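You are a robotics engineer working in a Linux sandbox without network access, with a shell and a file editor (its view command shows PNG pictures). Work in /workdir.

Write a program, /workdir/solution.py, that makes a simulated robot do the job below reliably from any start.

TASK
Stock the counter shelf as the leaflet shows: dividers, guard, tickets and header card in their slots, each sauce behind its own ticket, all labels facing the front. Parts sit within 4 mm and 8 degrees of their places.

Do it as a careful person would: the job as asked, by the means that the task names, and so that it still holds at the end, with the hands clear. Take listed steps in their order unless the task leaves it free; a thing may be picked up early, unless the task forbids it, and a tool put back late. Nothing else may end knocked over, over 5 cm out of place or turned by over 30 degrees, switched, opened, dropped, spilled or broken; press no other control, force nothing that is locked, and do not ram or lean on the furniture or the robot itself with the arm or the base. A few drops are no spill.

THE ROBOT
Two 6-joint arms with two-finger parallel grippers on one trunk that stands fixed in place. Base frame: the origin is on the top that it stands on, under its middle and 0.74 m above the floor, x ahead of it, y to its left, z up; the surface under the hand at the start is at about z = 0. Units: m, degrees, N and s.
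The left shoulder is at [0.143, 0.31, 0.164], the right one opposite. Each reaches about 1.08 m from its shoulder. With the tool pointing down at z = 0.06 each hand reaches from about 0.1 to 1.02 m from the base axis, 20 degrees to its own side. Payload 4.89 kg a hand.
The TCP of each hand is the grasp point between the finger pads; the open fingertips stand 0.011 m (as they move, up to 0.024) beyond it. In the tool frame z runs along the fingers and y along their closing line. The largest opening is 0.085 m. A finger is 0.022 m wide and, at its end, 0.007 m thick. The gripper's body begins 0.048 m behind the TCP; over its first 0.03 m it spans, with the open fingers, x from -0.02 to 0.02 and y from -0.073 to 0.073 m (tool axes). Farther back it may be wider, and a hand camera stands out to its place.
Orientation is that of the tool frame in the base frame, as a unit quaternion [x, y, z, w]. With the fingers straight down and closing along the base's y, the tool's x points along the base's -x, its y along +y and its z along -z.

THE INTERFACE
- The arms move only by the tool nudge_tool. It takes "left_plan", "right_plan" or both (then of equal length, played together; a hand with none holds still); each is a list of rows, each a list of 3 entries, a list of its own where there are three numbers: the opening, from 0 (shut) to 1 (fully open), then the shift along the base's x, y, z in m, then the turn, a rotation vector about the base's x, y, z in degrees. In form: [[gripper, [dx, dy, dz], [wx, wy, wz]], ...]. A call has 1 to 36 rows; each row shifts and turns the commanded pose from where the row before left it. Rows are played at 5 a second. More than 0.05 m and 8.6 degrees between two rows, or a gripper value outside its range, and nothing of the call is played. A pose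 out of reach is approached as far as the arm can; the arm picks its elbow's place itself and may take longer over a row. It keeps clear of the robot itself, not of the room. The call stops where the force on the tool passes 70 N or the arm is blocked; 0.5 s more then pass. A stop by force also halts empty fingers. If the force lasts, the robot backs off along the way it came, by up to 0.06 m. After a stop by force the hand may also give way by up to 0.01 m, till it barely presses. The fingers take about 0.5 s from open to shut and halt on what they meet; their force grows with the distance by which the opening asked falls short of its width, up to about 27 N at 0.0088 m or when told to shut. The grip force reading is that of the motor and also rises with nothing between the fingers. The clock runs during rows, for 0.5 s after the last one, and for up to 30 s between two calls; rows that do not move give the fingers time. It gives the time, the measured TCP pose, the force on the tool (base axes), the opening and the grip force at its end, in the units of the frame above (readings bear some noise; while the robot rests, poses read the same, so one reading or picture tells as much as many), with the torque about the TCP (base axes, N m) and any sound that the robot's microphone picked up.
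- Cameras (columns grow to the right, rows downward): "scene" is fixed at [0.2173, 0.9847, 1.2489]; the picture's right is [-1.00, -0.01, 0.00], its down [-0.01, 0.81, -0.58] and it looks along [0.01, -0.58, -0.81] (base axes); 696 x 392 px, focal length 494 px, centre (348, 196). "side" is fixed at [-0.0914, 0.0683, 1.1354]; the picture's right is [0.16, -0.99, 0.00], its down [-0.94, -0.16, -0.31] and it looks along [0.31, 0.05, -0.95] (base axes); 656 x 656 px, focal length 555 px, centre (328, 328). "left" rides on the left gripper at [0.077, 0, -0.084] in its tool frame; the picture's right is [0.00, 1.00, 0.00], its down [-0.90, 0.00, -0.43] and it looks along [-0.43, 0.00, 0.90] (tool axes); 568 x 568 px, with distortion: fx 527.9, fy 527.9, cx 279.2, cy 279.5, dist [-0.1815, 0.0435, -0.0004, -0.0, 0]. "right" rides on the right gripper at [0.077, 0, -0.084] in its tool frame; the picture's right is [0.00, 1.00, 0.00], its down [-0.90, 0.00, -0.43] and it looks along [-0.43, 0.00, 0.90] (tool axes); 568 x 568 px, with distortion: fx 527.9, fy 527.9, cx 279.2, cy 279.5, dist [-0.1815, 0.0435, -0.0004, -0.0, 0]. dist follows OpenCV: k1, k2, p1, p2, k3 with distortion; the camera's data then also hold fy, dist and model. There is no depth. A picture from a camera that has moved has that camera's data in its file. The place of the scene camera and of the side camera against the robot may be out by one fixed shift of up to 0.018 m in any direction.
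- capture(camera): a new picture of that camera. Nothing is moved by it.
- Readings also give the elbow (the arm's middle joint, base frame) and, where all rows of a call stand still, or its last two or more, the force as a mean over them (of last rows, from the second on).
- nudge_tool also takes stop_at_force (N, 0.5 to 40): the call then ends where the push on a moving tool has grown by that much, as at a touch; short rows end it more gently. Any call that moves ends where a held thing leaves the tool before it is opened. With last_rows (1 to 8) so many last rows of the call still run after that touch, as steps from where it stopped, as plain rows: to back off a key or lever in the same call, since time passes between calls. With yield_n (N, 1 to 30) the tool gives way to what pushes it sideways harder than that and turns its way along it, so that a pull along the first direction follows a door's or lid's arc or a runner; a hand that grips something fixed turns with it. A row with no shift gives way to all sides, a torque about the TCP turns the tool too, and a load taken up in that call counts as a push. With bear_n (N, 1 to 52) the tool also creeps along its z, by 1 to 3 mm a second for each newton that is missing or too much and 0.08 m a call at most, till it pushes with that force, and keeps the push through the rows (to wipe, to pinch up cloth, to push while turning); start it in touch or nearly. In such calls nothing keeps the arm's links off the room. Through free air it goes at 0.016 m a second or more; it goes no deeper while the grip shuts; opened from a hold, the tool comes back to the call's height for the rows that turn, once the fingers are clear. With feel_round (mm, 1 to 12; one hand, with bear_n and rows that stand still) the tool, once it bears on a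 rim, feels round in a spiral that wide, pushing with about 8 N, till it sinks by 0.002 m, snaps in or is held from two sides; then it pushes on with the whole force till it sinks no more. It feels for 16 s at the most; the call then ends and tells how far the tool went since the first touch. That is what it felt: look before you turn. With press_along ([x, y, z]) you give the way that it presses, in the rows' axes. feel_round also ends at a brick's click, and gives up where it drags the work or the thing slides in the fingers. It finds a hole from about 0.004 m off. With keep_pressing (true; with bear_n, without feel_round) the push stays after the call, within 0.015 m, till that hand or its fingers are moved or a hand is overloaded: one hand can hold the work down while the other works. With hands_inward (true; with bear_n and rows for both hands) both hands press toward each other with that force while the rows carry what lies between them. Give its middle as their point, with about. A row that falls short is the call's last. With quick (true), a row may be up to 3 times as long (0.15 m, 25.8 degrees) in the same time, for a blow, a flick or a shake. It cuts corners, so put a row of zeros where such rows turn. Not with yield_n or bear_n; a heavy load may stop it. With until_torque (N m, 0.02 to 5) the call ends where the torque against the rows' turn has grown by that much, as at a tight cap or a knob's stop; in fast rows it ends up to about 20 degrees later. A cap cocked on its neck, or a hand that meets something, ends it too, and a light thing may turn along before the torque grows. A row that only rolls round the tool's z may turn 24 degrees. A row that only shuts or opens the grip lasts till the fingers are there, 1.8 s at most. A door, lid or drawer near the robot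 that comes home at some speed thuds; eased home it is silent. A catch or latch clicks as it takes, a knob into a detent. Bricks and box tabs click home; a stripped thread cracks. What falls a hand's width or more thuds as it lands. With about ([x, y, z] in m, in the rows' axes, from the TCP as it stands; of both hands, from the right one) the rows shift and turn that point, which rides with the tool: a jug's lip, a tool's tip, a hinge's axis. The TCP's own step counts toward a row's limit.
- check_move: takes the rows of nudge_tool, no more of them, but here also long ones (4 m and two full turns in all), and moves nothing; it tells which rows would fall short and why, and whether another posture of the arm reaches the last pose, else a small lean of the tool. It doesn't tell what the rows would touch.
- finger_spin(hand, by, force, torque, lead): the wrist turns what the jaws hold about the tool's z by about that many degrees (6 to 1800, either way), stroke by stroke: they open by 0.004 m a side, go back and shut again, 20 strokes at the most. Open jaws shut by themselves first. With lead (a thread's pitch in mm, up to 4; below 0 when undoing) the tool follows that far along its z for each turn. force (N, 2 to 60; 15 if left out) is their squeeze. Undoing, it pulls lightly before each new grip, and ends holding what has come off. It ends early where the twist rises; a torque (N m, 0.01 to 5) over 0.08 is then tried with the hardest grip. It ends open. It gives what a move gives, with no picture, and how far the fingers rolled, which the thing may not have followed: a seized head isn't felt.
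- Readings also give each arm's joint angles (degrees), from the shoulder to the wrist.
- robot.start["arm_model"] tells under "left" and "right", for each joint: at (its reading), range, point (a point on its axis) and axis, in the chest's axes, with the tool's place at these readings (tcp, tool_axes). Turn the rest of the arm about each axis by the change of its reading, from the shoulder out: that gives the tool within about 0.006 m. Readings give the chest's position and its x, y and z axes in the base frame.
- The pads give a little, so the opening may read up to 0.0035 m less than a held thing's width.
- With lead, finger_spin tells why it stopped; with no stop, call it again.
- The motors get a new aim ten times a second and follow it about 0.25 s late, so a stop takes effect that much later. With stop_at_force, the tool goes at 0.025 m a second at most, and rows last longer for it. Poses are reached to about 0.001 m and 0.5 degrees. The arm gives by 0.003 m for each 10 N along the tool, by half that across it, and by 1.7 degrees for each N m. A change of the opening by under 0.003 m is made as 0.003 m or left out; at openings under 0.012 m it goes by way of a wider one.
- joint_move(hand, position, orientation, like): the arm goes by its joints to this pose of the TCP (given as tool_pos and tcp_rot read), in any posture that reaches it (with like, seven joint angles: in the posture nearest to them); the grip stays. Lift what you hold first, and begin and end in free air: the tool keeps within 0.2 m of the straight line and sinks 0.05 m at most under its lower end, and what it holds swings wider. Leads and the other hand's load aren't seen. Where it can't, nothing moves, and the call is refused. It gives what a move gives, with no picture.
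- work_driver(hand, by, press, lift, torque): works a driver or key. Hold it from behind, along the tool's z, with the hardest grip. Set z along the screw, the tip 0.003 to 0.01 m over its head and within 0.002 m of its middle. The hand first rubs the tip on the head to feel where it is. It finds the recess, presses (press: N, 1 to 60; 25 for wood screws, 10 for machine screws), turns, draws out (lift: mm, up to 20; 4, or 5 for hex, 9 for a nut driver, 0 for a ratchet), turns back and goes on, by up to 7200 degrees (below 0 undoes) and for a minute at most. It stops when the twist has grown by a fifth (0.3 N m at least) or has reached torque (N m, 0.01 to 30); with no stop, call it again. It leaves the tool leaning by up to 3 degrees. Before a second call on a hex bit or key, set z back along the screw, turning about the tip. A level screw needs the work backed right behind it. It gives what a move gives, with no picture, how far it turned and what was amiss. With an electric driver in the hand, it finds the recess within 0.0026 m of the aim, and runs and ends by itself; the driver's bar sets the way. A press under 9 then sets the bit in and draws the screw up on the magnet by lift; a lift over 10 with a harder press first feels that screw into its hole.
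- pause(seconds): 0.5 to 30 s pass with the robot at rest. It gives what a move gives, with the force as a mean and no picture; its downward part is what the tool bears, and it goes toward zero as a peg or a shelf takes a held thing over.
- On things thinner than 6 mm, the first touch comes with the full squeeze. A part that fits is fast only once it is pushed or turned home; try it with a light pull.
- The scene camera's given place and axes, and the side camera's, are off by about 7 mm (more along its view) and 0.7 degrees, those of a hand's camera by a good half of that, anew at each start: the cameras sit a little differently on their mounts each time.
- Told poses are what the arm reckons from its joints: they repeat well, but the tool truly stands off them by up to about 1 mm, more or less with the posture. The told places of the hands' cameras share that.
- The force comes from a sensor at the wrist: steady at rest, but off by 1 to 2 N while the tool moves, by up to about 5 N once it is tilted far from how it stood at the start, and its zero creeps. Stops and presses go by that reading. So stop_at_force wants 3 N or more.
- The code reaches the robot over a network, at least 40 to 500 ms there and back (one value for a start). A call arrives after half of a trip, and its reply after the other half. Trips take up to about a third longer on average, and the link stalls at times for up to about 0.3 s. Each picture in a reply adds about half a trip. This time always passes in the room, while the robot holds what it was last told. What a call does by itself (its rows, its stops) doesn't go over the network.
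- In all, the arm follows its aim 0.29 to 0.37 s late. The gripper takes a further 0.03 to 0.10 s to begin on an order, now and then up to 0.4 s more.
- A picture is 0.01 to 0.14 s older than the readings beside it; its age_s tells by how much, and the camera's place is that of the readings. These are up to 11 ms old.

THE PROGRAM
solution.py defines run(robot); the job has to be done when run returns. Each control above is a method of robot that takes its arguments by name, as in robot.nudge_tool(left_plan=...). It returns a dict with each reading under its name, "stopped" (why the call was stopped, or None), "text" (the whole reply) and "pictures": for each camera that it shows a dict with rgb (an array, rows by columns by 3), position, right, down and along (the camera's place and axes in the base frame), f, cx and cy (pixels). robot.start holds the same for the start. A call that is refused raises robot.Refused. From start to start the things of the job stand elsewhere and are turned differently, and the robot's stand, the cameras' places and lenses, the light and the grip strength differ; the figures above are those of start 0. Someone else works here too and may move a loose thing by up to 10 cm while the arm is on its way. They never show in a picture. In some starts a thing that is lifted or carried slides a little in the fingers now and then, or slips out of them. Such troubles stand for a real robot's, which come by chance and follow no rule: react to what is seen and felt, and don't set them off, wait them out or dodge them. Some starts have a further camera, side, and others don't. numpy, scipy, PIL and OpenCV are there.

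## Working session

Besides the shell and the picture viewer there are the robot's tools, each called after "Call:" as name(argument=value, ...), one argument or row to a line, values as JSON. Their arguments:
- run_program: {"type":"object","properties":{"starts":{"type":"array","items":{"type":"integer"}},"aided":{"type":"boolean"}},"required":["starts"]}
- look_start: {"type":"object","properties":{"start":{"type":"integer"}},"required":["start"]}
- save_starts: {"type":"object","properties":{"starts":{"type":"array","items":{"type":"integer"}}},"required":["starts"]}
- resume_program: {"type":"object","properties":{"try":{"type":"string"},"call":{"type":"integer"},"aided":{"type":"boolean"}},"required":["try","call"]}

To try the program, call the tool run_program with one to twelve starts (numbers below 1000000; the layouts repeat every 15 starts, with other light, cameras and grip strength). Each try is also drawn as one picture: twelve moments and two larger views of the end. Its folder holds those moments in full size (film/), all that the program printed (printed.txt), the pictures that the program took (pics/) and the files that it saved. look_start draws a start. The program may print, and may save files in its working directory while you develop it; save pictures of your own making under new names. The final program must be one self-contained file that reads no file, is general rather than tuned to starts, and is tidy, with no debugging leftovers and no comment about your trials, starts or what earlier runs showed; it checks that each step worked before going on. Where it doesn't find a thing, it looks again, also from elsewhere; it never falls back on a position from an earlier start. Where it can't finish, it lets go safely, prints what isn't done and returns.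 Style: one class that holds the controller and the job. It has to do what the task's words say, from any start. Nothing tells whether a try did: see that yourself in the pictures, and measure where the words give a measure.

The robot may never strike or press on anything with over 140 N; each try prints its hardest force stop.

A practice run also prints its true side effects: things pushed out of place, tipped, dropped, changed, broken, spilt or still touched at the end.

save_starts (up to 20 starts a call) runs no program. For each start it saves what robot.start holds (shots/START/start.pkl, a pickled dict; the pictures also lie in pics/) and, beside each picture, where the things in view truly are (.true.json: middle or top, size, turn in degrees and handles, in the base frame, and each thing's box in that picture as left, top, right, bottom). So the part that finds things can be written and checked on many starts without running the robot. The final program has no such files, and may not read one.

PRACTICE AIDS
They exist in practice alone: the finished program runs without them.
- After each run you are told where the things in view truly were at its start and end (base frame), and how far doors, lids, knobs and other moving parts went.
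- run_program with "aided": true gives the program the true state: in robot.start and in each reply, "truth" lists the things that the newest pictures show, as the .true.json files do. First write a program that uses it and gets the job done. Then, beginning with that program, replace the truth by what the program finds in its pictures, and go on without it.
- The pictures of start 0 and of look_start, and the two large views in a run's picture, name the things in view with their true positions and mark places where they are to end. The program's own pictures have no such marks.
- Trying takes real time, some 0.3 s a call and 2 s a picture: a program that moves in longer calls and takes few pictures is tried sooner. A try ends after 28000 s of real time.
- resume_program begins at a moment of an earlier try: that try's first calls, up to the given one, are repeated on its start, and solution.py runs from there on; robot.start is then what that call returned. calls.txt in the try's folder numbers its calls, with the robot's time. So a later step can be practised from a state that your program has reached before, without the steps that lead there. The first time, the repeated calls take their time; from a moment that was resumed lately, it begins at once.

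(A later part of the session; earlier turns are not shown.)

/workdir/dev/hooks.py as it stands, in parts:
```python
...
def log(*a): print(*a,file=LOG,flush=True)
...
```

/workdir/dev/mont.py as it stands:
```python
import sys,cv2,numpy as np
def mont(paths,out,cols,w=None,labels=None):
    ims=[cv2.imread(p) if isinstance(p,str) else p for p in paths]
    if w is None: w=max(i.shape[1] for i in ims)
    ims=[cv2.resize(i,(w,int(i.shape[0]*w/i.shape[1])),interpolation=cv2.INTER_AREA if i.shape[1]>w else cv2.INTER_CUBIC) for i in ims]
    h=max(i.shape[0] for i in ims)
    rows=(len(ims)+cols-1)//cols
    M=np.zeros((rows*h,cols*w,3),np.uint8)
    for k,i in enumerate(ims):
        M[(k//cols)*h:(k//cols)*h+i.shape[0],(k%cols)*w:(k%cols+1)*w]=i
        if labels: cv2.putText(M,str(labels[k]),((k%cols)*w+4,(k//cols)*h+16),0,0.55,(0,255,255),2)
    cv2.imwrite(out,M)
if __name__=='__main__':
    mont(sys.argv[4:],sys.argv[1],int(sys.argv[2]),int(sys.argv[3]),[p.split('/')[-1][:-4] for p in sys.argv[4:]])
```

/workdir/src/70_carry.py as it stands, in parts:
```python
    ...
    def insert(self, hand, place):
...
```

Call:
run_program(
  starts=[0,2,4,7,8,9,10,11,12,14],
  aided=true,
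)

```text
start 0: the program crashed; ended at 149 s after 64 calls; force stops 0; side effects: none; picture: runs/018_start0/film.png
truly, at the start (base frame, m): shelf divider middle [0.254, -0.102, 0.032], turned 8.0 degrees; shelf divider middle [0.261, -0.15, 0.032], turned 8.0 degrees; shelf divider middle [0.267, -0.198, 0.032], turned 8.0 degrees; front guard middle [0.236, -0.302, 0.022], turned 8.0 degrees; header card middle [0.23, -0.257, 0.046], turned 8.0 degrees; peanut butter price ticket middle [0.088, -0.216, 0.028], turned -82.0 degrees; sesame paste price ticket middle [0.149, -0.208, 0.028], turned -82.0 degrees; hot pot dip price ticket middle [0.077, -0.139, 0.028], turned -82.0 degrees; oyster sauce price ticket middle [0.139, -0.13, 0.028], turned -82.0 degrees; small sesame paste jar middle [0.28, 0.579, 0.044], turned -68.0 degrees; small peanut butter jar middle [0.243, 0.51, 0.044], turned -153.0 degrees; small hot pot dip jar middle [0.207, 0.441, 0.052], turned -43.0 degrees; small peanut butter jar middle [0.349, 0.543, 0.044], turned 162.0 degrees; small sesame paste jar middle [0.312, 0.474, 0.044], turned -138.0 degrees; small hot pot dip jar middle [0.276, 0.405, 0.052], turned -103.0 degrees; small oyster sauce bottle middle [0.382, 0.437, 0.063], turned -173.0 degrees
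truly, at the end (base frame, m): shelf divider middle [0.254, -0.102, 0.032], turned 8.0 degrees; shelf divider middle [0.261, -0.15, 0.032], turned 8.0 degrees; shelf divider middle [0.267, -0.198, 0.032], turned 8.0 degrees; front guard middle [0.236, -0.302, 0.022], turned 8.0 degrees; header card middle [0.23, -0.257, 0.046], turned 8.0 degrees; peanut butter price ticket middle [0.088, -0.216, 0.028], turned -82.0 degrees; sesame paste price ticket middle [0.149, -0.208, 0.028], turned -82.0 degrees; hot pot dip price ticket middle [0.077, -0.139, 0.028], turned -82.0 degrees; oyster sauce price ticket middle [0.139, -0.13, 0.028], turned -82.0 degrees; small sesame paste jar middle [0.28, 0.579, 0.044], turned -68.0 degrees; small peanut butter jar middle [0.243, 0.51, 0.044], turned -153.0 degrees; small hot pot dip jar middle [0.207, 0.441, 0.052], turned -43.0 degrees; small peanut butter jar middle [0.349, 0.543, 0.044], turned 162.0 degrees; small sesame paste jar middle [0.312, 0.474, 0.044], turned -138.0 degrees; small hot pot dip jar middle [0.276, 0.405, 0.052], turned -103.0 degrees; small oyster sauce bottle middle [0.382, 0.437, 0.063], turned -173.0 degrees
Traceback (most recent call last):
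  File "solution.py", line 1389, in run
    S=Stocker(robot);S.survey();al=S.things;rack=S.fixture['rack'];tray=S.fixture['tray'];Pl=al[-9:];J=al[4:12]
                     ~~~~~~~~^^
  File "solution.py", line 1217, in survey
    self.things += seek('sauces', lambda: self.find_jars(views))
                   ~~~~^^^^^^^^^^^^^^^^^^^^^^^^^^^^^^^^^^^^^^^^^
  File "solution.py", line 1207, in seek
    raise RuntimeError(f'cannot find the {what}')
RuntimeError: cannot find the sauces

start 2: the program ran to its end; ended at 1260 s after 465 calls; force stops 0; side effects: none; picture: runs/018_start2/film.png
truly, at the start (base frame, m): shelf divider middle [0.252, -0.125, 0.032], turned -1.0 degrees; shelf divider middle [0.251, -0.173, 0.032], turned -1.0 degrees; shelf divider middle [0.25, -0.221, 0.032], turned -1.0 degrees; front guard middle [0.204, -0.319, 0.022], turned -1.0 degrees; header card middle [0.204, -0.274, 0.046], turned -1.0 degrees; peanut butter price ticket middle [0.07, -0.212, 0.028], turned -91.0 degrees; sesame paste price ticket middle [0.132, -0.213, 0.028], turned -91.0 degrees; hot pot dip price ticket middle [0.072, -0.134, 0.028], turned -91.0 degrees; oyster sauce price ticket middle [0.134, -0.135, 0.028], turned -91.0 degrees; small sesame paste jar middle [0.312, 0.565, 0.044], turned -66.0 degrees; small peanut butter jar middle [0.278, 0.495, 0.044], turned -151.0 degrees; small hot pot dip jar middle [0.244, 0.425, 0.052], turned -41.0 degrees; small peanut butter jar middle [0.382, 0.531, 0.044], turned 164.0 degrees; small sesame paste jar middle [0.348, 0.461, 0.044], turned -136.0 degrees; small hot pot dip jar middle [0.314, 0.391, 0.052], turned -101.0 degrees; small oyster sauce bottle middle [0.418, 0.427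, 0.063], turned -171.0 degrees
truly, at the end (base frame, m): shelf divider middle [0.289, 0.044, 0.074], turned 0.0 degrees; shelf divider middle [0.289, 0.12, 0.074], turned 0.0 degrees; shelf divider middle [0.288, 0.196, 0.074], turned 0.0 degrees; front guard middle [0.206, -0.318, 0.022], turned -1.0 degrees; header card middle [0.207, -0.272, 0.046], turned -1.0 degrees; peanut butter price ticket middle [0.186, 0.234, 0.028], turned -90.0 degrees; sesame paste price ticket middle [0.146, 0.156, 0.001], turned -108.0 degrees; hot pot dip price ticket middle [0.186, 0.081, 0.028], turned -90.0 degrees; oyster sauce price ticket middle [0.187, 0.005, 0.028], turned -90.0 degrees; small sesame paste jar middle [0.259, 0.158, 0.09], turned -90.0 degrees; small peanut butter jar middle [0.318, 0.233, 0.09], turned -92.0 degrees; small hot pot dip jar middle [0.26, 0.079, 0.098], turned -92.0 degrees; small peanut butter jar middle [0.26, 0.234, 0.09], turned -91.0 degrees; small sesame paste jar middle [0.319, 0.159, 0.09], turned -92.0 degrees; small hot pot dip jar middle [0.318, 0.082, 0.098], turned -89.0 degrees; small oyster sauce bottle middle [0.316, 0.007, 0.109], turned -93.0 degrees
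div div div [an arm cannot get out of the way pic43] guard:noplan tic [the ticket does not go into its slot pic60] tic tic oys oys:0 hot hot ses ses pea pea  59 cpu 264 MB

start 4: the program ran to its end; ended at 1133 s after 394 calls; force stops 0; side effects: none; picture: runs/018_start4/film.png
truly, at the start (base frame, m): shelf divider middle [0.345, -0.156, 0.032], turned -10.0 degrees; shelf divider middle [0.337, -0.203, 0.032], turned -10.0 degrees; shelf divider middle [0.328, -0.251, 0.032], turned -10.0 degrees; front guard middle [0.266, -0.34, 0.022], turned -10.0 degrees; header card middle [0.274, -0.296, 0.046], turned -10.0 degrees; peanut butter price ticket middle [0.152, -0.213, 0.028], turned -100.0 degrees; sesame paste price ticket middle [0.213, -0.224, 0.028], turned -100.0 degrees; hot pot dip price ticket middle [0.166, -0.136, 0.028], turned -100.0 degrees; oyster sauce price ticket middle [0.227, -0.147, 0.028], turned -100.0 degrees; small sesame paste jar middle [0.27, 0.505, 0.044], turned -36.0 degrees; small peanut butter jar middle [0.274, 0.427, 0.044], turned -121.0 degrees; small hot pot dip jar middle [0.279, 0.35, 0.052], turned -11.0 degrees; small peanut butter jar middle [0.347, 0.51, 0.044], turned -166.0 degrees; small sesame paste jar middle [0.352, 0.432, 0.044], turned -106.0 degrees; small hot pot dip jar middle [0.357, 0.354, 0.052], turned -71.0 degrees; small oyster sauce bottle middle [0.43, 0.437, 0.063], turned -141.0 degrees
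truly, at the end (base frame, m): shelf divider middle [0.289, -0.006, 0.074], turned 0.0 degrees; shelf divider middle [0.29, 0.07, 0.074], turned 0.0 degrees; shelf divider middle [0.29, 0.146, 0.074], turned 0.0 degrees; front guard middle [0.22, 0.07, 0.064], turned -90.0 degrees; header card middle [0.363, 0.071, 0.188], turned -90.0 degrees; peanut butter price ticket middle [0.187, 0.185, 0.028], turned -90.0 degrees; sesame paste price ticket middle [0.187, 0.108, 0.028], turned -90.0 degrees; hot pot dip price ticket middle [0.187, 0.032, 0.028], turned -90.0 degrees; oyster sauce price ticket middle [0.187, -0.044, 0.028], turned -90.0 degrees; small sesame paste jar middle [0.258, 0.107, 0.09], turned -88.0 degrees; small peanut butter jar middle [0.259, 0.183, 0.09], turned -89.0 degrees; small hot pot dip jar middle [0.26, 0.033, 0.098], turned -88.0 degrees; small peanut butter jar middle [0.317, 0.183, 0.09], turned -88.0 degrees; small sesame paste jar middle [0.319, 0.109, 0.09], turned -87.0 degrees; small hot pot dip jar middle [0.315, 0.032, 0.098], turned -86.0 degrees; small oyster sauce bottle middle [0.262, -0.044, 0.109], turned -88.0 degrees
slide? ticket [ 2.4 -0.1 -0.9  0.   0.3 -0. ] 62
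div div div hea gua tic tic tic tic oys oys:0 hot:0 hot ses ses pea pea  61 cpu 269 MB

start 7: the program crashed; ended at 174 s after 64 calls; force stops 0; side effects: none; picture: runs/018_start7/film.png
truly, at the start (base frame, m): shelf divider middle [0.416, -0.378, 0.032], turned -14.0 degrees; shelf divider middle [0.404, -0.425, 0.032], turned -14.0 degrees; shelf divider middle [0.392, -0.471, 0.032], turned -14.0 degrees; front guard middle [0.324, -0.556, 0.022], turned -14.0 degrees; header card middle [0.335, -0.512, 0.046], turned -14.0 degrees; peanut butter price ticket middle [0.219, -0.421, 0.028], turned -104.0 degrees; sesame paste price ticket middle [0.279, -0.436, 0.028], turned -104.0 degrees; hot pot dip price ticket middle [0.239, -0.345, 0.028], turned -104.0 degrees; oyster sauce price ticket middle [0.299, -0.36, 0.028], turned -104.0 degrees; small sesame paste jar middle [0.169, 0.293, 0.044], turned -36.0 degrees; small peanut butter jar middle [0.175, 0.215, 0.044], turned -121.0 degrees; small hot pot dip jar middle [0.181, 0.137, 0.052], turned -11.0 degrees; small peanut butter jar middle [0.247, 0.299, 0.044], turned -166.0 degrees; small sesame paste jar middle [0.253, 0.221, 0.044], turned -106.0 degrees; small hot pot dip jar middle [0.259, 0.143, 0.052], turned -71.0 degrees; small oyster sauce bottle middle [0.331, 0.227, 0.063], turned -141.0 degrees
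truly, at the end (base frame, m): shelf divider middle [0.416, -0.378, 0.032], turned -14.0 degrees; shelf divider middle [0.404, -0.425, 0.032], turned -14.0 degrees; shelf divider middle [0.392, -0.471, 0.032], turned -14.0 degrees; front guard middle [0.324, -0.556, 0.022], turned -14.0 degrees; header card middle [0.335, -0.512, 0.046], turned -14.0 degrees; peanut butter price ticket middle [0.219, -0.421, 0.028], turned -104.0 degrees; sesame paste price ticket middle [0.279, -0.436, 0.028], turned -104.0 degrees; hot pot dip price ticket middle [0.239, -0.345, 0.028], turned -104.0 degrees; oyster sauce price ticket middle [0.299, -0.36, 0.028], turned -104.0 degrees; small sesame paste jar middle [0.169, 0.293, 0.044], turned -36.0 degrees; small peanut butter jar middle [0.175, 0.215, 0.044], turned -121.0 degrees; small hot pot dip jar middle [0.181, 0.137, 0.052], turned -11.0 degrees; small peanut butter jar middle [0.247, 0.299, 0.044], turned -166.0 degrees; small sesame paste jar middle [0.253, 0.221, 0.044], turned -106.0 degrees; small hot pot dip jar middle [0.259, 0.143, 0.052], turned -71.0 degrees; small oyster sauce bottle middle [0.331, 0.227, 0.063], turned -141.0 degrees
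Traceback (most recent call last):
  File "solution.py", line 1389, in run
    S=Stocker(robot);S.survey();al=S.things;rack=S.fixture['rack'];tray=S.fixture['tray'];Pl=al[-9:];J=al[4:12]
                     ~~~~~~~~^^
  File "solution.py", line 1217, in survey
    self.things += seek('sauces', lambda: self.find_jars(views))
                   ~~~~^^^^^^^^^^^^^^^^^^^^^^^^^^^^^^^^^^^^^^^^^
  File "solution.py", line 1207, in seek
    raise RuntimeError(f'cannot find the {what}')
RuntimeError: cannot find the sauces

start 8: the program ran to its end; ended at 1174 s after 377 calls; force stops 0; side effects: none; picture: runs/018_start8/film.png
truly, at the start (base frame, m): shelf divider middle [0.378, -0.294, 0.032], turned -4.0 degrees; shelf divider middle [0.375, -0.342, 0.032], turned -4.0 degrees; shelf divider middle [0.372, -0.39, 0.032], turned -4.0 degrees; front guard middle [0.321, -0.486, 0.022], turned -4.0 degrees; header card middle [0.323, -0.441, 0.046], turned -4.0 degrees; peanut butter price ticket middle [0.192, -0.373, 0.028], turned -94.0 degrees; sesame paste price ticket middle [0.254, -0.376, 0.028], turned -94.0 degrees; hot pot dip price ticket middle [0.197, -0.295, 0.028], turned -94.0 degrees; oyster sauce price ticket middle [0.259, -0.299, 0.028], turned -94.0 degrees; small sesame paste jar middle [0.218, 0.408, 0.044], turned -37.0 degrees; small peanut butter jar middle [0.222, 0.33, 0.044], turned -122.0 degrees; small hot pot dip jar middle [0.226, 0.253, 0.052], turned -12.0 degrees; small peanut butter jar middle [0.296, 0.412, 0.044], turned -167.0 degrees; small sesame paste jar middle [0.3, 0.334, 0.044], turned -107.0 degrees; small hot pot dip jar middle [0.304, 0.256, 0.052], turned -72.0 degrees; small oyster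 sauce bottle middle [0.378, 0.338, 0.063], turned -142.0 degrees
truly, at the end (base frame, m): shelf divider middle [0.339, -0.106, 0.074], turned 0.0 degrees; shelf divider middle [0.339, -0.03, 0.074], turned 0.0 degrees; shelf divider middle [0.338, 0.047, 0.074], turned 0.0 degrees; front guard middle [0.156, -0.046, 0.002], turned -101.0 degrees; header card middle [0.411, -0.03, 0.188], turned -90.0 degrees; peanut butter price ticket middle [0.237, 0.084, 0.028], turned -90.0 degrees; sesame paste price ticket middle [0.237, 0.008, 0.028], turned -90.0 degrees; hot pot dip price ticket middle [0.236, -0.068, 0.028], turned -90.0 degrees; oyster sauce price ticket middle [0.26, -0.299, 0.028], turned -94.0 degrees; small sesame paste jar middle [0.309, 0.009, 0.09], turned -90.0 degrees; small peanut butter jar middle [0.367, 0.083, 0.09], turned -88.0 degrees; small hot pot dip jar middle [0.368, -0.069, 0.098], turned -90.0 degrees; small peanut butter jar middle [0.31, 0.084, 0.09], turned -91.0 degrees; small sesame paste jar middle [0.368, 0.009, 0.09], turned -89.0 degrees; small hot pot dip jar middle [0.31, -0.068, 0.098], turned -89.0 degrees; small oyster sauce bottle middle [0.312, -0.143, 0.109], turned -89.0 degrees
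slide? header [ 2.4 -0.   0.1  0.   0.2 -0. ] 46
div div div hea gua tic tic tic [an arm cannot get out of the way pic65] oys oys:0 hot hot ses ses pea pea  58 cpu 266 MB

start 9: the program ran to its end; ended at 993 s after 314 calls; force stops 0; side effects: none; picture: runs/018_start9/film.png
truly, at the start (base frame, m): shelf divider middle [0.362, -0.294, 0.032], turned -3.0 degrees; shelf divider middle [0.36, -0.342, 0.032], turned -3.0 degrees; shelf divider middle [0.357, -0.39, 0.032], turned -3.0 degrees; front guard middle [0.306, -0.486, 0.022], turned -3.0 degrees; header card middle [0.309, -0.442, 0.046], turned -3.0 degrees; peanut butter price ticket middle [0.177, -0.374, 0.028], turned -93.0 degrees; sesame paste price ticket middle [0.239, -0.377, 0.028], turned -93.0 degrees; hot pot dip price ticket middle [0.182, -0.296, 0.028], turned -93.0 degrees; oyster sauce price ticket middle [0.244, -0.3, 0.028], turned -93.0 degrees; small sesame paste jar middle [0.223, 0.37, 0.044], turned -33.0 degrees; small peanut butter jar middle [0.233, 0.292, 0.044], turned -118.0 degrees; small hot pot dip jar middle [0.243, 0.215, 0.052], turned -8.0 degrees; small peanut butter jar middle [0.301, 0.379, 0.044], turned -163.0 degrees; small sesame paste jar middle [0.311, 0.302, 0.044], turned -103.0 degrees; small hot pot dip jar middle [0.32, 0.225, 0.052], turned -68.0 degrees; small oyster sauce bottle middle [0.388, 0.312, 0.063], turned -138.0 degrees
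truly, at the end (base frame, m): shelf divider middle [0.339, -0.106, 0.074], turned 0.0 degrees; shelf divider middle [0.339, -0.03, 0.074], turned 0.0 degrees; shelf divider middle [0.34, 0.046, 0.074], turned 0.0 degrees; front guard middle [0.27, -0.029, 0.064], turned -90.0 degrees; header card middle [0.411, -0.031, 0.188], turned -90.0 degrees; peanut butter price ticket middle [0.177, -0.375, 0.028], turned -93.0 degrees; sesame paste price ticket middle [0.239, -0.379, 0.028], turned -93.0 degrees; hot pot dip price ticket middle [0.182, -0.297, 0.028], turned -93.0 degrees; oyster sauce price ticket middle [0.244, -0.301, 0.028], turned -93.0 degrees; small sesame paste jar middle [0.309, 0.011, 0.09], turned -87.0 degrees; small peanut butter jar middle [0.368, 0.083, 0.09], turned -87.0 degrees; small hot pot dip jar middle [0.365, -0.067, 0.098], turned -86.0 degrees; small peanut butter jar middle [0.309, 0.084, 0.09], turned -88.0 degrees; small sesame paste jar middle [0.367, 0.007, 0.09], turned -89.0 degrees; small hot pot dip jar middle [0.308, -0.069, 0.098], turned -87.0 degrees; small oyster sauce bottle middle [0.312, -0.144, 0.109], turned -88.0 degrees
slide? divider [-2.  -0.  -1.  -0.  -0.3  0. ] 42
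slide? header [ 1.2  0.2  2.2  0.2 -0.   0. ] 46
slide? guard [-0.2  0.  -2.3 -0.  -1.2  0. ] 50
div div div hea gua [an arm cannot get out of the way pic51] [an arm cannot get out of the way pic53] [an arm cannot get out of the way pic55] ticket:noplan oys oys:0 [the hot pot does not come to stand pic65] hot ses ses pea pea  54 cpu 261 MB

start 10: the program ran to its end; ended at 1131 s after 360 calls; force stops 0; side effects: none; picture: runs/018_start10/film.png
truly, at the start (base frame, m): shelf divider middle [0.393, -0.374, 0.032], turned -13.0 degrees; shelf divider middle [0.382, -0.42, 0.032], turned -13.0 degrees; shelf divider middle [0.372, -0.467, 0.032], turned -13.0 degrees; front guard middle [0.306, -0.554, 0.022], turned -13.0 degrees; header card middle [0.316, -0.51, 0.046], turned -13.0 degrees; peanut butter price ticket middle [0.197, -0.422, 0.028], turned -103.0 degrees; sesame paste price ticket middle [0.258, -0.436, 0.028], turned -103.0 degrees; hot pot dip price ticket middle [0.214, -0.346, 0.028], turned -103.0 degrees; oyster sauce price ticket middle [0.275, -0.36, 0.028], turned -103.0 degrees; small sesame paste jar middle [0.145, 0.254, 0.044], turned -37.0 degrees; small peanut butter jar middle [0.148, 0.176, 0.044], turned -122.0 degrees; small hot pot dip jar middle [0.152, 0.098, 0.052], turned -12.0 degrees; small peanut butter jar middle [0.222, 0.258, 0.044], turned -167.0 degrees; small sesame paste jar middle [0.226, 0.18, 0.044], turned -107.0 degrees; small hot pot dip jar middle [0.23, 0.102, 0.052], turned -72.0 degrees; small oyster sauce bottle middle [0.304, 0.183, 0.063], turned -142.0 degrees
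truly, at the end (base frame, m): shelf divider middle [0.338, -0.206, 0.074], turned 0.0 degrees; shelf divider middle [0.338, -0.13, 0.074], turned 0.0 degrees; shelf divider middle [0.339, -0.054, 0.074], turned 0.0 degrees; front guard middle [0.27, -0.131, 0.064], turned -90.0 degrees; header card middle [0.411, -0.131, 0.188], turned -90.0 degrees; peanut butter price ticket middle [0.198, -0.422, 0.028], turned -103.0 degrees; sesame paste price ticket middle [0.258, -0.436, 0.028], turned -103.0 degrees; hot pot dip price ticket middle [0.215, -0.346, 0.028], turned -103.0 degrees; oyster sauce price ticket middle [0.236, -0.244, 0.028], turned -90.0 degrees; small sesame paste jar middle [0.367, -0.088, 0.09], turned -93.0 degrees; small peanut butter jar middle [0.368, -0.02, 0.09], turned -92.0 degrees; small hot pot dip jar middle [0.366, -0.168, 0.098], turned -90.0 degrees; small peanut butter jar middle [0.308, -0.017, 0.09], turned -94.0 degrees; small sesame paste jar middle [0.309, -0.093, 0.09], turned -93.0 degrees; small hot pot dip jar middle [0.309, -0.167, 0.098], turned -92.0 degrees; small oyster sauce bottle middle [0.366, -0.243, 0.109], turned -92.0 degrees
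slide? header [-1.6 -0.   2.   0.   0.2 -0. ] 52
slide? ticket [ 2.1 -0.  -1.3 -0.   0.1 -0. ] 64
div div div hea gua [an arm cannot get out of the way pic57] [an arm cannot get out of the way pic59] tic ticket:noplan oys oys:0 hot hot ses ses pea pea  62 cpu 265 MB

start 11: the program ran to its end; ended at 1097 s after 366 calls; force stops 2, the hardest at 92 N; side effects: none; picture: runs/018_start11/film.png
truly, at the start (base frame, m): shelf divider middle [0.396, -0.216, 0.032], turned 0.0 degrees; shelf divider middle [0.395, -0.264, 0.032], turned 0.0 degrees; shelf divider middle [0.395, -0.312, 0.032], turned 0.0 degrees; front guard middle [0.349, -0.411, 0.022], turned 0.0 degrees; header card middle [0.349, -0.366, 0.046], turned 0.0 degrees; peanut butter price ticket middle [0.215, -0.305, 0.028], turned -90.0 degrees; sesame paste price ticket middle [0.277, -0.306, 0.028], turned -90.0 degrees; hot pot dip price ticket middle [0.215, -0.227, 0.028], turned -90.0 degrees; oyster sauce price ticket middle [0.277, -0.228, 0.028], turned -90.0 degrees; small sesame paste jar middle [0.244, 0.413, 0.044], turned -35.0 degrees; small peanut butter jar middle [0.251, 0.335, 0.044], turned -120.0 degrees; small hot pot dip jar middle [0.258, 0.257, 0.052], turned -10.0 degrees; small peanut butter jar middle [0.322, 0.42, 0.044], turned -165.0 degrees; small sesame paste jar middle [0.329, 0.342, 0.044], turned -105.0 degrees; small hot pot dip jar middle [0.336, 0.264, 0.052], turned -70.0 degrees; small oyster sauce bottle middle [0.407, 0.349, 0.063], turned -140.0 degrees
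truly, at the end (base frame, m): shelf divider middle [0.395, -0.214, 0.032], turned 0.0 degrees; shelf divider middle [0.395, -0.263, 0.032], turned 0.0 degrees; shelf divider middle [0.339, 0.096, 0.074], turned 0.0 degrees; front guard middle [0.27, 0.021, 0.064], turned -90.0 degrees; header card middle [0.411, 0.021, 0.188], turned -90.0 degrees; peanut butter price ticket middle [0.236, 0.133, 0.028], turned -90.0 degrees; sesame paste price ticket middle [0.277, -0.305, 0.028], turned -90.0 degrees; hot pot dip price ticket middle [0.215, -0.227, 0.028], turned -90.0 degrees; oyster sauce price ticket middle [0.236, -0.094, 0.028], turned -90.0 degrees; small sesame paste jar middle [0.309, 0.058, 0.09], turned -90.0 degrees; small peanut butter jar middle [0.369, 0.135, 0.09], turned -94.0 degrees; small hot pot dip jar middle [0.366, -0.018, 0.098], turned -86.0 degrees; small peanut butter jar middle [0.307, 0.133, 0.09], turned -92.0 degrees; small sesame paste jar middle [0.368, 0.057, 0.09], turned -95.0 degrees; small hot pot dip jar middle [0.308, -0.018, 0.098], turned -88.0 degrees; small oyster sauce bottle middle [0.368, -0.092, 0.109], turned -91.0 degrees
slide? header [-1.   0.  -4.5  0.   0.2 -0. ] 41
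slide? guard [-0.7 -0.1 -4.4  0.   0.   0. ] 45
div [the divider has slipped out pic36] hea gua divider:noplan tic [an arm cannot get out of the way pic54] [an arm cannot get out of the way pic56] tic oys oys:0 hot hot ses ses pea pea  56 cpu 262 MB

start 12: the program ran to its end; ended at 780 s after 245 calls; force stops 0; side effects: none; picture: runs/018_start12/film.png
truly, at the start (base frame, m): shelf divider middle [0.416, -0.318, 0.032], turned -15.0 degrees; shelf divider middle [0.404, -0.365, 0.032], turned -15.0 degrees; shelf divider middle [0.392, -0.411, 0.032], turned -15.0 degrees; front guard middle [0.323, -0.495, 0.022], turned -15.0 degrees; header card middle [0.335, -0.452, 0.046], turned -15.0 degrees; peanut butter price ticket middle [0.219, -0.36, 0.028], turned -105.0 degrees; sesame paste price ticket middle [0.279, -0.375, 0.028], turned -105.0 degrees; hot pot dip price ticket middle [0.239, -0.284, 0.028], turned -105.0 degrees; oyster sauce price ticket middle [0.299, -0.3, 0.028], turned -105.0 degrees; small sesame paste jar middle [0.278, 0.428, 0.044], turned -61.0 degrees; small peanut butter jar middle [0.25, 0.355, 0.044], turned -146.0 degrees; small hot pot dip jar middle [0.222, 0.282, 0.052], turned -36.0 degrees; small peanut butter jar middle [0.35, 0.4, 0.044], turned 169.0 degrees; small sesame paste jar middle [0.323, 0.327, 0.044], turned -131.0 degrees; small hot pot dip jar middle [0.295, 0.254, 0.052], turned -96.0 degrees; small oyster sauce bottle middle [0.396, 0.3, 0.063], turned -166.0 degrees
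truly, at the end (base frame, m): shelf divider middle [0.338, -0.106, 0.074], turned 0.0 degrees; shelf divider middle [0.339, -0.03, 0.074], turned 0.0 degrees; shelf divider middle [0.338, 0.046, 0.074], turned 0.0 degrees; front guard middle [0.27, -0.03, 0.064], turned -90.0 degrees; header card middle [0.409, -0.03, 0.188], turned -90.0 degrees; peanut butter price ticket middle [0.22, -0.358, 0.028], turned -105.0 degrees; sesame paste price ticket middle [0.28, -0.373, 0.028], turned -105.0 degrees; hot pot dip price ticket middle [0.24, -0.282, 0.028], turned -105.0 degrees; oyster sauce price ticket middle [0.3, -0.298, 0.028], turned -105.0 degrees; small sesame paste jar middle [0.278, 0.428, 0.044], turned -61.0 degrees; small peanut butter jar middle [0.367, 0.083, 0.09], turned -91.0 degrees; small hot pot dip jar middle [0.222, 0.282, 0.052], turned -36.0 degrees; small peanut butter jar middle [0.311, 0.085, 0.09], turned -92.0 degrees; small sesame paste jar middle [0.323, 0.327, 0.044], turned -131.0 degrees; small hot pot dip jar middle [0.295, 0.254, 0.052], turned -96.0 degrees; small oyster sauce bottle middle [0.396, 0.3, 0.063], turned -166.0 degrees
slide? guard [ 1.8 -0.  -4.4 -0.  -1.7  0. ] 50
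slide? guard [ 1.8 -0.  -1.  -0.  -4.7  0. ] 52
slide? guard [ 2.9 -0.1 -0.6 -0.1 -5.5  0. ] 54
div:0 div div:0 hea [the guard does not go into its slot pic54] ticket:noplan ticket:noplan ticket:noplan ticket:noplan [an arm cannot get out of the way pic56] [an arm cannot get out of the way pic58] [an arm cannot get out of the way pic60] [an arm cannot get out of the way pic62] [an arm cannot get out of the way pic64] [an arm cannot get out of the way pic66] pea pea  55 cpu 263 MB

start 14: the program ran to its end; ended at 1323 s after 472 calls; force stops 0; side effects: none; picture: runs/018_start14/film.png
truly, at the start (base frame, m): shelf divider middle [0.341, -0.194, 0.032], turned 25.0 degrees; shelf divider middle [0.361, -0.237, 0.032], turned 25.0 degrees; shelf divider middle [0.382, -0.281, 0.032], turned 25.0 degrees; front guard middle [0.383, -0.389, 0.022], turned 25.0 degrees; header card middle [0.364, -0.349, 0.046], turned 25.0 degrees; peanut butter price ticket middle [0.216, -0.352, 0.028], turned -65.0 degrees; sesame paste price ticket middle [0.272, -0.325, 0.028], turned -65.0 degrees; hot pot dip price ticket middle [0.183, -0.281, 0.028], turned -65.0 degrees; oyster sauce price ticket middle [0.239, -0.255, 0.028], turned -65.0 degrees; small sesame paste jar middle [0.402, 0.477, 0.044], turned -65.0 degrees; small peanut butter jar middle [0.369, 0.406, 0.044], turned -150.0 degrees; small hot pot dip jar middle [0.336, 0.335, 0.052], turned -40.0 degrees; small peanut butter jar middle [0.473, 0.444, 0.044], turned 165.0 degrees; small sesame paste jar middle [0.44, 0.373, 0.044], turned -135.0 degrees; small hot pot dip jar middle [0.407, 0.302, 0.052], turned -100.0 degrees; small oyster sauce bottle middle [0.511, 0.341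, 0.063], turned -170.0 degrees
truly, at the end (base frame, m): shelf divider middle [0.339, -0.008, 0.074], turned 0.0 degrees; shelf divider middle [0.34, 0.07, 0.074], turned 0.0 degrees; shelf divider middle [0.34, 0.146, 0.074], turned 0.0 degrees; front guard middle [0.27, 0.071, 0.064], turned -90.0 degrees; header card middle [0.411, 0.071, 0.188], turned -90.0 degrees; peanut butter price ticket middle [0.199, 0.184, 0.001], turned -91.0 degrees; sesame paste price ticket middle [0.236, 0.107, 0.028], turned -90.0 degrees; hot pot dip price ticket middle [0.182, -0.279, 0.028], turned -64.0 degrees; oyster sauce price ticket middle [0.207, -0.045, 0.001], turned -94.0 degrees; small sesame paste jar middle [0.367, 0.107, 0.09], turned -88.0 degrees; small peanut butter jar middle [0.368, 0.183, 0.09], turned -91.0 degrees; small hot pot dip jar middle [0.365, 0.034, 0.098], turned -90.0 degrees; small peanut butter jar middle [0.309, 0.184, 0.09], turned -91.0 degrees; small sesame paste jar middle [0.309, 0.107, 0.09], turned -87.0 degrees; small hot pot dip jar middle [0.311, 0.033, 0.098], turned -88.0 degrees; small oyster sauce bottle middle [0.365, -0.044, 0.109], turned -90.0 degrees
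slide? divider [ 1.2 -0.   0.9 -0.  -2.6 -0. ] 36
slide? header [ 0.5  0.  -4.1 -0.  -0.5  0. ] 48
slide? guard [-3.3 -0.1  1.7  0.  -0.2  0. ] 52
slide? guard [ 0.6 -0.1  1.6  0.  -3.1 -0. ] 54
slide? ticket [-2.   0.   1.8  0.  -0.  -0. ] 58
slide? ticket [-4.1 -0.  -0.7  0.  -0.3  0. ] 67
slide? ticket [-1.2  0.1 -6.7 -0.  -2.1  0. ] 73
div div div hea gua [the ticket does not go into its slot pic62] tic [an arm cannot get out of the way pic68] [the ticket does not go into its slot pic77] oys oys hot:0 hot ses ses pea pea  58 cpu 265 MB
```

```bash
cd /workdir; sort -k2 -n /tmp/load.txt | tail -1; pkill -f 'sleep 30'; cat > dev/lg.py <<'E'
# lg.py run start from_pic to_pic [width]
import sys,glob,re
a=sys.argv[1:];L=open(glob.glob(f'/workdir/runs/{a[0]}_start{a[1]}/log.txt')[0]).read().split('\n');on=False
for l in L:
    if l.startswith(f'pic {a[2]} '): on=True
    if on and not l.startswith('TRUTH'):
        l=re.sub(r'np\.float\d+\(([^)]*)\)',r'\1',l).replace('array','').replace("'stop_at_force'",'sf').replace('stopped in ','').replace(' hand','').replace('approached as far as the arm can','');print(re.sub(r' +',' ',l).replace('[ ','[').replace('-0. ','0 ').replace('0. ','0 ')[:int(a[4]) if len(a)>4 else 210])
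    if l.startswith(f'pic {a[3]} '): break
E
python3 dev/lg.py 018 11 31 39 260; grep -h '^mount' runs/018*/log.txt | cut -c1-90 | head -16
```

```text
15:34:52 2163 9.67 42
pic 31 right t 258.5
 refit [31] divider 0.9 [0.12 0.53 -0.02 0.02 0 -0.08]
 play r n5 t261 [395.2 -311. 94.5] err [0.4 -1.1 0 ] [0.16 -0.11 0.17] F [0.1 0.1 0.4] T [-0.02, 0.0, 0.01] op 14.5 {sf: 8} 
 play r n9 t264 [395.2 -311. 54.5] err [0.1 -0.8 0.2] [0.16 -0.11 0.17] F [0 0.3 0.4] T [-0.05, 0.0, 0.01] op 14.5 {sf: 6} 
 play r n1 t266 [395.2 -311. 54.5] err [0.2 -0.8 0.3] [0.16 -0.23 0.17] F [-0.1 0.1 0.7] T [-0.05, -0.03, -0.01] op 2.7 
< take divider (([0.2, 1.1, 0.1]), -0.4, 0)
 play r n5 t269 [395.2 -311. 74.5] err [-0.3 -0.7 0.1] [0.16 -0.11 0.17] F [-0.1 0.2 -0.2] T [-0.04, -0.03, -0.01] op 2.7 {sf: 15} 
 play r n30 t276 [339.1 97.2 120.5] err [-0.1 -0.6 0.4] [0.01 -0.02 0.19] F [-0.1 0.6 0 ] T [-0.07, -0.02, 0.01] op 2.7 
> insert divider
> sight_plate divider
pic 32 right t 276.2
 refit [32] shelf 0.79 [0.17 0.16 -0.03 0 0 0 ]
 play l n39 t287 [338.2 240.9 216.2] err [-0.2 0.4 -0.1] [0.01 -0.02 0.03] F [-0.5 0.5 0.8] T [0.0, -0.02, -0.01] op 85.3 
pic 33 left t 287.0
 refit [33] shelf 0.87 [-0.89 -1.79 0.59 -0.08 0.09 0.07]
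 refit [33] divider 0.92 [0.46 0 -0.85 0 -0.1 0 ]
 grasp change [0.46 0 -0.85 0 -0.1 -0.11]
< sight_plate divider (([0.2, -0.4, -0.6]), 0.2, 0)
 play r n2 t289 [338.9 97.4 115.4] err [-0.1 -0.7 -0.1] [0.01 -0.13 0.08] F [-0.1 0.3 0.3] T [-0.02, -0.03, 0.01] op 2.7 {sf: 5} 
 play r n15 t293 [338.9 97.4 93.4] err [0.9 -1.2 3.7] [-0.1 -0.13 0.42] F [-0.3 -0.6 0.8] T [-0.08, -0.06, -0.08] op 3.2 {sf: 3} row 15 (right): touch 
 play r n1 t295 [339.8 96.2 97.1] err [-0.9 0.5 -0.1] [0 0 0.11] F [-0.1 0 0.3] T [0.02, -0.02, 0.01] op 14.1 
 play r n1 t297 [339.8 96.2 97.1] err [-0.9 0.5 -0.1] [0 0 0.11] F [-0.2 0.1 0.4] T [-0.01, -0.04, 0.0] op 14.1 {sf: 10} 
pic 34 left t 296.7
 refit [34] shelf 0.85 [-0.87 -1.92 0.58 -0.08 0.08 0.06]
 refit [34] divider 0.98 [0.42 -0.09 0.53 -0.23 0.09 0 ]
< insert divider (([0.5, 1.4, 0.4]), 0.0, 0)
> take divider
 play l n39 t308 [-99. 290 687.8] err [0.2 0.1 -0.5] [0.09 0.07 0.18] F [-0.4 0.2 -0.4] T [0.01, -0.07, 0.01] op 85.3 
 play r n30 t315 [395.4 -263.4 114.4] err [-0.7 0.7 -0.1] [0.19 0.12 0.03] F [0 0.4 0.6] T [-0.04, 0.0, 0.02] op 14.1 
pic 35 right t 315.0
 refit [35] divider 0.91 [0.07 0.89 -0.03 -0.25 0 -0.03]
 play r n5 t318 [395.4 -262.3 94.4] err [-0.8 0.6 0 ] [0.44 0.23 0.06] F [-0.1 0.5 0.5] T [-0.07, 0.0, 0.02] op 14.1 {sf: 8} 
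 play r n9 t321 [395.4 -262.3 54.4] err [-0.5 0.6 0.5] [0.44 0.23 0.06] F [0.2 0.2 0.4] T [-0.01, 0.01, 0.0] op 14.1 {sf: 6} 
 play r n1 t323 [395.4 -262.3 54.4] err [-0.5 0.7 0.7] [-0.01 0.34 0.06] F [0 0.2 1. ] T [-0.02, -0.05, 0.01] op 2.7 
< take divider (([0.4, -0.3, 0 ]), -0.4, 0)
 play r n5 t325 [395.4 -262.3 74.4] err [-0.5 0.8 0.7] [-0.01 0.34 -0.05] F [-0.2 0.4 -0.4] T [-0.04, -0.04, 0.0] op 2.7 {sf: 15} 
 play r n25 t327 [338.5 21.4 120.9] err [55.9 -283. 53.6] [0.01 -0.25 -0.5 ] F [-0.2 0.3 -0.1] T [-0.04, -0.04, -0.02] op 0.0 row 6 (right): the held thing left the tool 
!! the divider has slipped out
pic 36 right t 327.3
pic 37 left t 327.3
 play r n1 t330 [394.4 -261.6 174.5] err [0.1 0 0.2] [0 0.11 0 ] F [0.1 0.3 -0.2] T [-0.04, -0.01, -0.01] op 14.1 
 play r n10 t334 [394.4 -261.6 222.5] err [-0.3 0.1 -0.1] [0 0.11 0 ] F [0 0.2 -0.3] T [0.01, -0.01, 0.0] op 14.1 {sf: 10} 
> take header
 play r n12 t338 [350 -365.1 135.6] err [-0.2 0 0.2] [0.09 0.23 -0.05] F [-0.1 0.2 0.8] T [-0.04, -0.02, 0.01] op 14.1 
pic 38 right t 337.6
 refit [38] header 0.83 [0.16 -0.11 0.07 -0.44 0 0.33]
 play r n4 t340 [350.1 -364.7 115.7] err [-0.1 -0.5 0 ] [-0.05 0.23 0.19] F [0 0.6 -0.2] T [-0.09, -0.01, 0.03] op 14.1 {sf: 8} 
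 play r n9 t343 [350.1 -364.7 75.7] err [-0.3 -0.1 0.9] [-0.05 0.23 0.19] F [-0.1 0.1 0.3] T [-0.01, -0.02, 0.03] op 14.1 {sf: 6} 
 play r n1 t345 [350.1 -364.7 75.7] err [-0.2 0.1 1. ] [0.18 0.23 0.19] F [0 1.9 0.5] T [0.08, -0.04, -0.03] op 3.2 
< take header (([0.1, 0 , -0.2]), -0.1, 0)
 play r n5 t348 [350.1 -364.7 95.7] err [-0.5 0.4 0.2] [0.07 0.11 0.19] F [0 0.3 -0.4] T [-0.02, -0.01, -0.02] op 2.7 {sf: 15} 
 play r n45 t359 [411.5 21.7 246.5] err [-0.4 0.2 0.7] [-0.29 -0.1 0.37] F [0.2 0.1 0.3] T [-0.01, 0.01, 0.01] op 2.7 
> insert header
> sight_plate header
pic 39 right t 359.1
mount left [-1.62 -1.46  1.5   0.33 -0.14 -0.24] shelf [ 338.7 -131.1   -0.    -0.1]
mount right [ 1.85 -5.48 -0.56 -0.3  -0.06 -0.09] shelf [ 339.  -128.8   -0.    -0.1]
mount left [-1.26  0.42 -4.51  0.39  0.27  0.02] shelf [338.7  19.2  -0.1   0.1]
mount right [1.53 1.31 2.8  0.   0.12 0.11] shelf [338.9  21.2  -0.1   0. ]
mount left [ 0.09 -2.4  10.06  0.04 -0.08  0.5 ] shelf [340.1 -29.9  -0.   -0.1]
mount right [ 1.95 -3.    2.58 -0.03 -0.6  -0.01] shelf [337.8 -31.4  -0.   -0.1]
mount left [-1.12 -0.9  -8.07 -0.37  0.26 -0.43] shelf [340.   70.4   0.1   0.2]
mount right [ 3.43  0.74 -0.75 -0.16  0.42  0.21] shelf [337.4  70.2   0.1   0. ]
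mount left [ 1.11  0.67 -0.89 -0.25  0.05 -0.34] shelf [288.1 119.3   0.1   0. ]
mount right [-4.82  1.65 -3.96 -0.41  0.12  0.11] shelf [289.7 121.    0.   -0. ]
mount left [ 5.48  3.18 -3.28  0.15  0.12 -0.02] shelf [288.2  71.9   0.   -0. ]
mount right [ 1.54  3.86 -2.9  -0.09 -0.16  0.24] shelf [288.1  69.8  -0.   -0.1]
mount left [ 1.9  -0.1   3.68 -0.23 -0.14  0.4 ] shelf [338.8 -29.2  -0.1  -0. ]
mount right [ -3.34   1.6  -11.37   0.01   0.21  -0.04] shelf [337.2 -31.2  -0.2  -0.2]
mount left [ 2.25  0.69  0.27 -0.41 -0.24 -0.12] shelf [337.2 -30.   -0.1   0. ]
mount right [-3.93 -0.74 -4.89  0.14  0.2   0.2 ] shelf [339.9 -30.5  -0.1  -0.1]
```

```bash
cd /workdir; grep -h TRUTH runs/018_start11/log.txt | head -1 | cut -c1-300; grep -n -i "force" runs/018_start11/log.txt | grep -v stop_at_force | cut -c1-420; grep -h "left the tool" runs/018*/log.txt | cut -c1-60,140-300; for s in 2 8 9 10 11 12 14; do echo == $s; grep -B2 '^!! an arm' runs/018_start$s/log.txt | head -3 | cut -c1-60,150-330; done; python3 - <<'E'
import sys;sys.path.insert(0,'dev')
from mont import *
import glob
mont([glob.glob(f'runs/018_start{s}/film.png')[0] for s in(8,)],'/tmp/m.png',1,1280)
E
python3 dev/lg.py 018 8 48 52 200
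```

```text
TRUTH [('divider', [0.395, -0.213, 0.032], 0.0, 0), ('divider', [0.395, -0.262, 0.032], 0.0, 0), ('divider', [0.339, 0.096, 0.074], 0.0, 0), ('guard', [0.35, -0.408, 0.022], 0.0, 0), (' card', [0.35, -0.363, 0.046], 0.0, 0), (' butter pr', [0.215, -0.303, 0.028], -90.0, 0), (' paste pri', [0.277, -0
272: play l n40 t587 [-99.  290.  687.8] err [ 366.8 -176.7 -591. ] [-2.91  4.19 22.5 ] F [ 7.6 -3.8 18.4] T [0.15, -0.08, -0.08] op 21.2  stopped in row 6 (left hand): the force on the tool passed its limit at 92 N (the readings are from after the stop) 
279: play l n34 t594 [-99.  290.  687.8] err [ 377.8 -133.2 -586.3] [ 6.04  2.19 31.44] F [ 0.1 -2.6  3.3] T [0.02, 0.09, -0.02] op 15.1  stopped in row 6 (left hand): the force on the tool passed its limit at 74 N (the readings are from after the stop) 
 play r n25 t327 [338.5  21.4 120.9] err [  55.9 -283.    53ped in row 6 (right hand): the held thing left the tool 
== 2
< insert divider (array([0.5, 0.6, 0.6]), np.float64(0.0), 0
> take header
!! an arm cannot get out of the way
== 8
> take ticket
 play l n34 t791 [-99.  290.  687.8] err [  98.6 -239.   -97each, approached as far as the arm can: row 25 (row 25: the arm would meet the robot's body; short by 0.006 m and 0.0 degrees)"]
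!! an arm cannot get out of the way
== 9
< insert guard (array([-0.6, -0.5,  0.1]), np.float64(0.0), 
> take ticket
!! an arm cannot get out of the way
== 10
< insert guard (array([-1. ,  1.6,  0.1]), np.float64(-0.2),
> take ticket
!! an arm cannot get out of the way
== 11
> take ticket
 play l n40 t587 [-99.  290.  687.8] err [ 366.8 -176.7 -591 6 (left hand): the force on the tool passed its limit at 92 N (the readings are from after the stop) 
!! an arm cannot get out of the way
== 12
 play r n8 t633 [269.8 -51.2 189.8] err [-0.1 -0.4  0.6] [ 0 
> take oyster
!! an arm cannot get out of the way
== 14
> take ticket
 play r n38 t821 [ -99.  -290.   687.8] err [ 91.  250.2 -93 out of reach, approached as far as the arm can: row 30 (row 30: the arm would meet the robot's body; short by 0.037 m and 6.0 degrees)"]
!! an arm cannot get out of the way
pic 48 right t 531.3
 refit [48] shelf 0.82 [-0.38 -0.07 -0.02 0 0 0 ]
 play l n39 t542 [78.3 -30.1 349.1] err [-0.3 0 0.7] [-0.64 0.15 -0.02] F [-0.4 2.3 0.7] T [-0.31, -0.02, -0.11] op 84.9 
pic 49 left t 542.0
 refit [49] shelf 0.84 [2.66 2.06 -0.86 -0.03 0.03 0.17]
 refit [49] guard 0.81 [1.57 0 -0.68 0 0.14 0 ]
 grasp change [1.47 0 -0.78 0 0.14 0 ]
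< sight_plate guard (([-0.6, -0.8, -1.5]), -0.3, 0)
 play r n2 t544 [268. -48.8 145. ] err [0.2 -0.7 0.2] [0.11 0.06 -0.02] F [-0.2 -0.1 -0.2] T [-0.01, -0.05, 0.0] op 2.8 {sf: 5} 
 play r n41 t552 [268. -48.8 84.8] err [0.4 -0.8 13.4] [0.11 0.06 -0.02] F [-0.3 0 0.4] T [-0.04, -0.04, 0.0] op 2.8 {sf: 3} row 33 (right): touch 
 play r n1 t557 [268.4 -49.6 98.2] err [1.3 1.5 -10 ] [0 0 0.41] F [-0.1 0.1 1.1] T [-0.07, -0.01, 0.0] op 2.8 {'bear_n': 6, 'feel_round': 3, 'press_along': [0, 0, -1]} row 2 (right): it sank and bear
 play r n3 t558 [269.7 -48.1 85. ] err [0 0 3.2] [0 0 0.] F [-0.1 0.2 0.1] T [0.03, -0.02, 0.01] op 2.8 {sf: 3} row 3 (right): touch 
 play r n1 t560 [269.7 -48.1 88.2] err [0 0 -0.1] [0 0 0.] F [-0.3 0.4 0.1] T [-0.08, -0.05, 0.0] op 13.9 
 play r n12 t564 [269.7 -48.1 148.2] err [0.4 0.4 0 ] [0 0 0.] F [-0.3 -0.1 0 ] T [0.0, -0.07, -0.01] op 13.9 {sf: 10} 
pic 50 left t 564.1
 refit [50] shelf 0.81 [2.65 2.1 -0.98 -0.03 0.02 0.19]
 refit [50] guard 0.91 [-0.92 0 0.85 -0.05 -0.17 0.01]
< insert guard (([-1.9, -0.9, 0.1]), -0.3, 0)
> take ticket
 play r n36 t574 [-99. -290 687.8] err [0.4 0 -0.2] [0.22 0.26 -0.02] F [-0.1 0.1 -0.7] T [-0.02, -0.03, 0.0] op 13.9 
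 play l n1 t577 [78.3 -30.1 349.1] err [-0.3 0 0.6] [-0.64 0.15 -0.02] F [-0.7 2.1 0.3] T [-0.28, -0.08, -0.1] op 13.9 
 play l n26 t583 [191. -368.8 121.8] err [-0.6 -0.2 0.4] [-0.04 0.64 0.17] F [-0.5 1.1 0.4] T [-0.12, -0.05, 0.06] op 13.9 
pic 51 left t 583.4
 refit [51] ticket 0.9 [-0.24 1.13 -0.07 -0.98 0 0.17]
 play l n5 t586 [193. -368.7 101.7] err [-0.8 -0.5 0.4] [0.34 0.71 0.08] F [-1.3 0.3 0.1] T [-0.04, -0.15, 0.07] op 13.9 {sf: 8} 
 play l n9 t589 [193. -368.7 61.7] err [-0.9 -0.4 1. ] [0.42 0.62 0.09] F [-1.3 0 0.3] T [0.01, -0.14, 0.09] op 13.9 {sf: 6} 
 play l n1 t592 [193. -368.7 61.7] err [-0.8 -0.4 1.2] [0.34 0.71 0.08] F [-0.5 0.4 0.5] T [-0.05, -0.13, 0.07] op 1.5 
< take ticket (([0.9, 0.5, 0 ]), -0.5, 0)
 play l n5 t594 [193. -368.7 81.7] err [-0.7 -0.4 1.3] [0.34 0.71 0.08] F [-0.4 0.6 -1.2] T [-0.09, -0.01, 0.03] op 1.5 {sf: 15} 
 play l n31 t601 [234.9 86.7 96.7] err [-0.8 -0.3 1.3] [0.27 0.78 0.08] F [-1.1 -0.1 0 ] T [0.02, -0.12, 0.07] op 1.5 
> insert ticket
> sight_plate ticket
pic 52 left t 601.4
```

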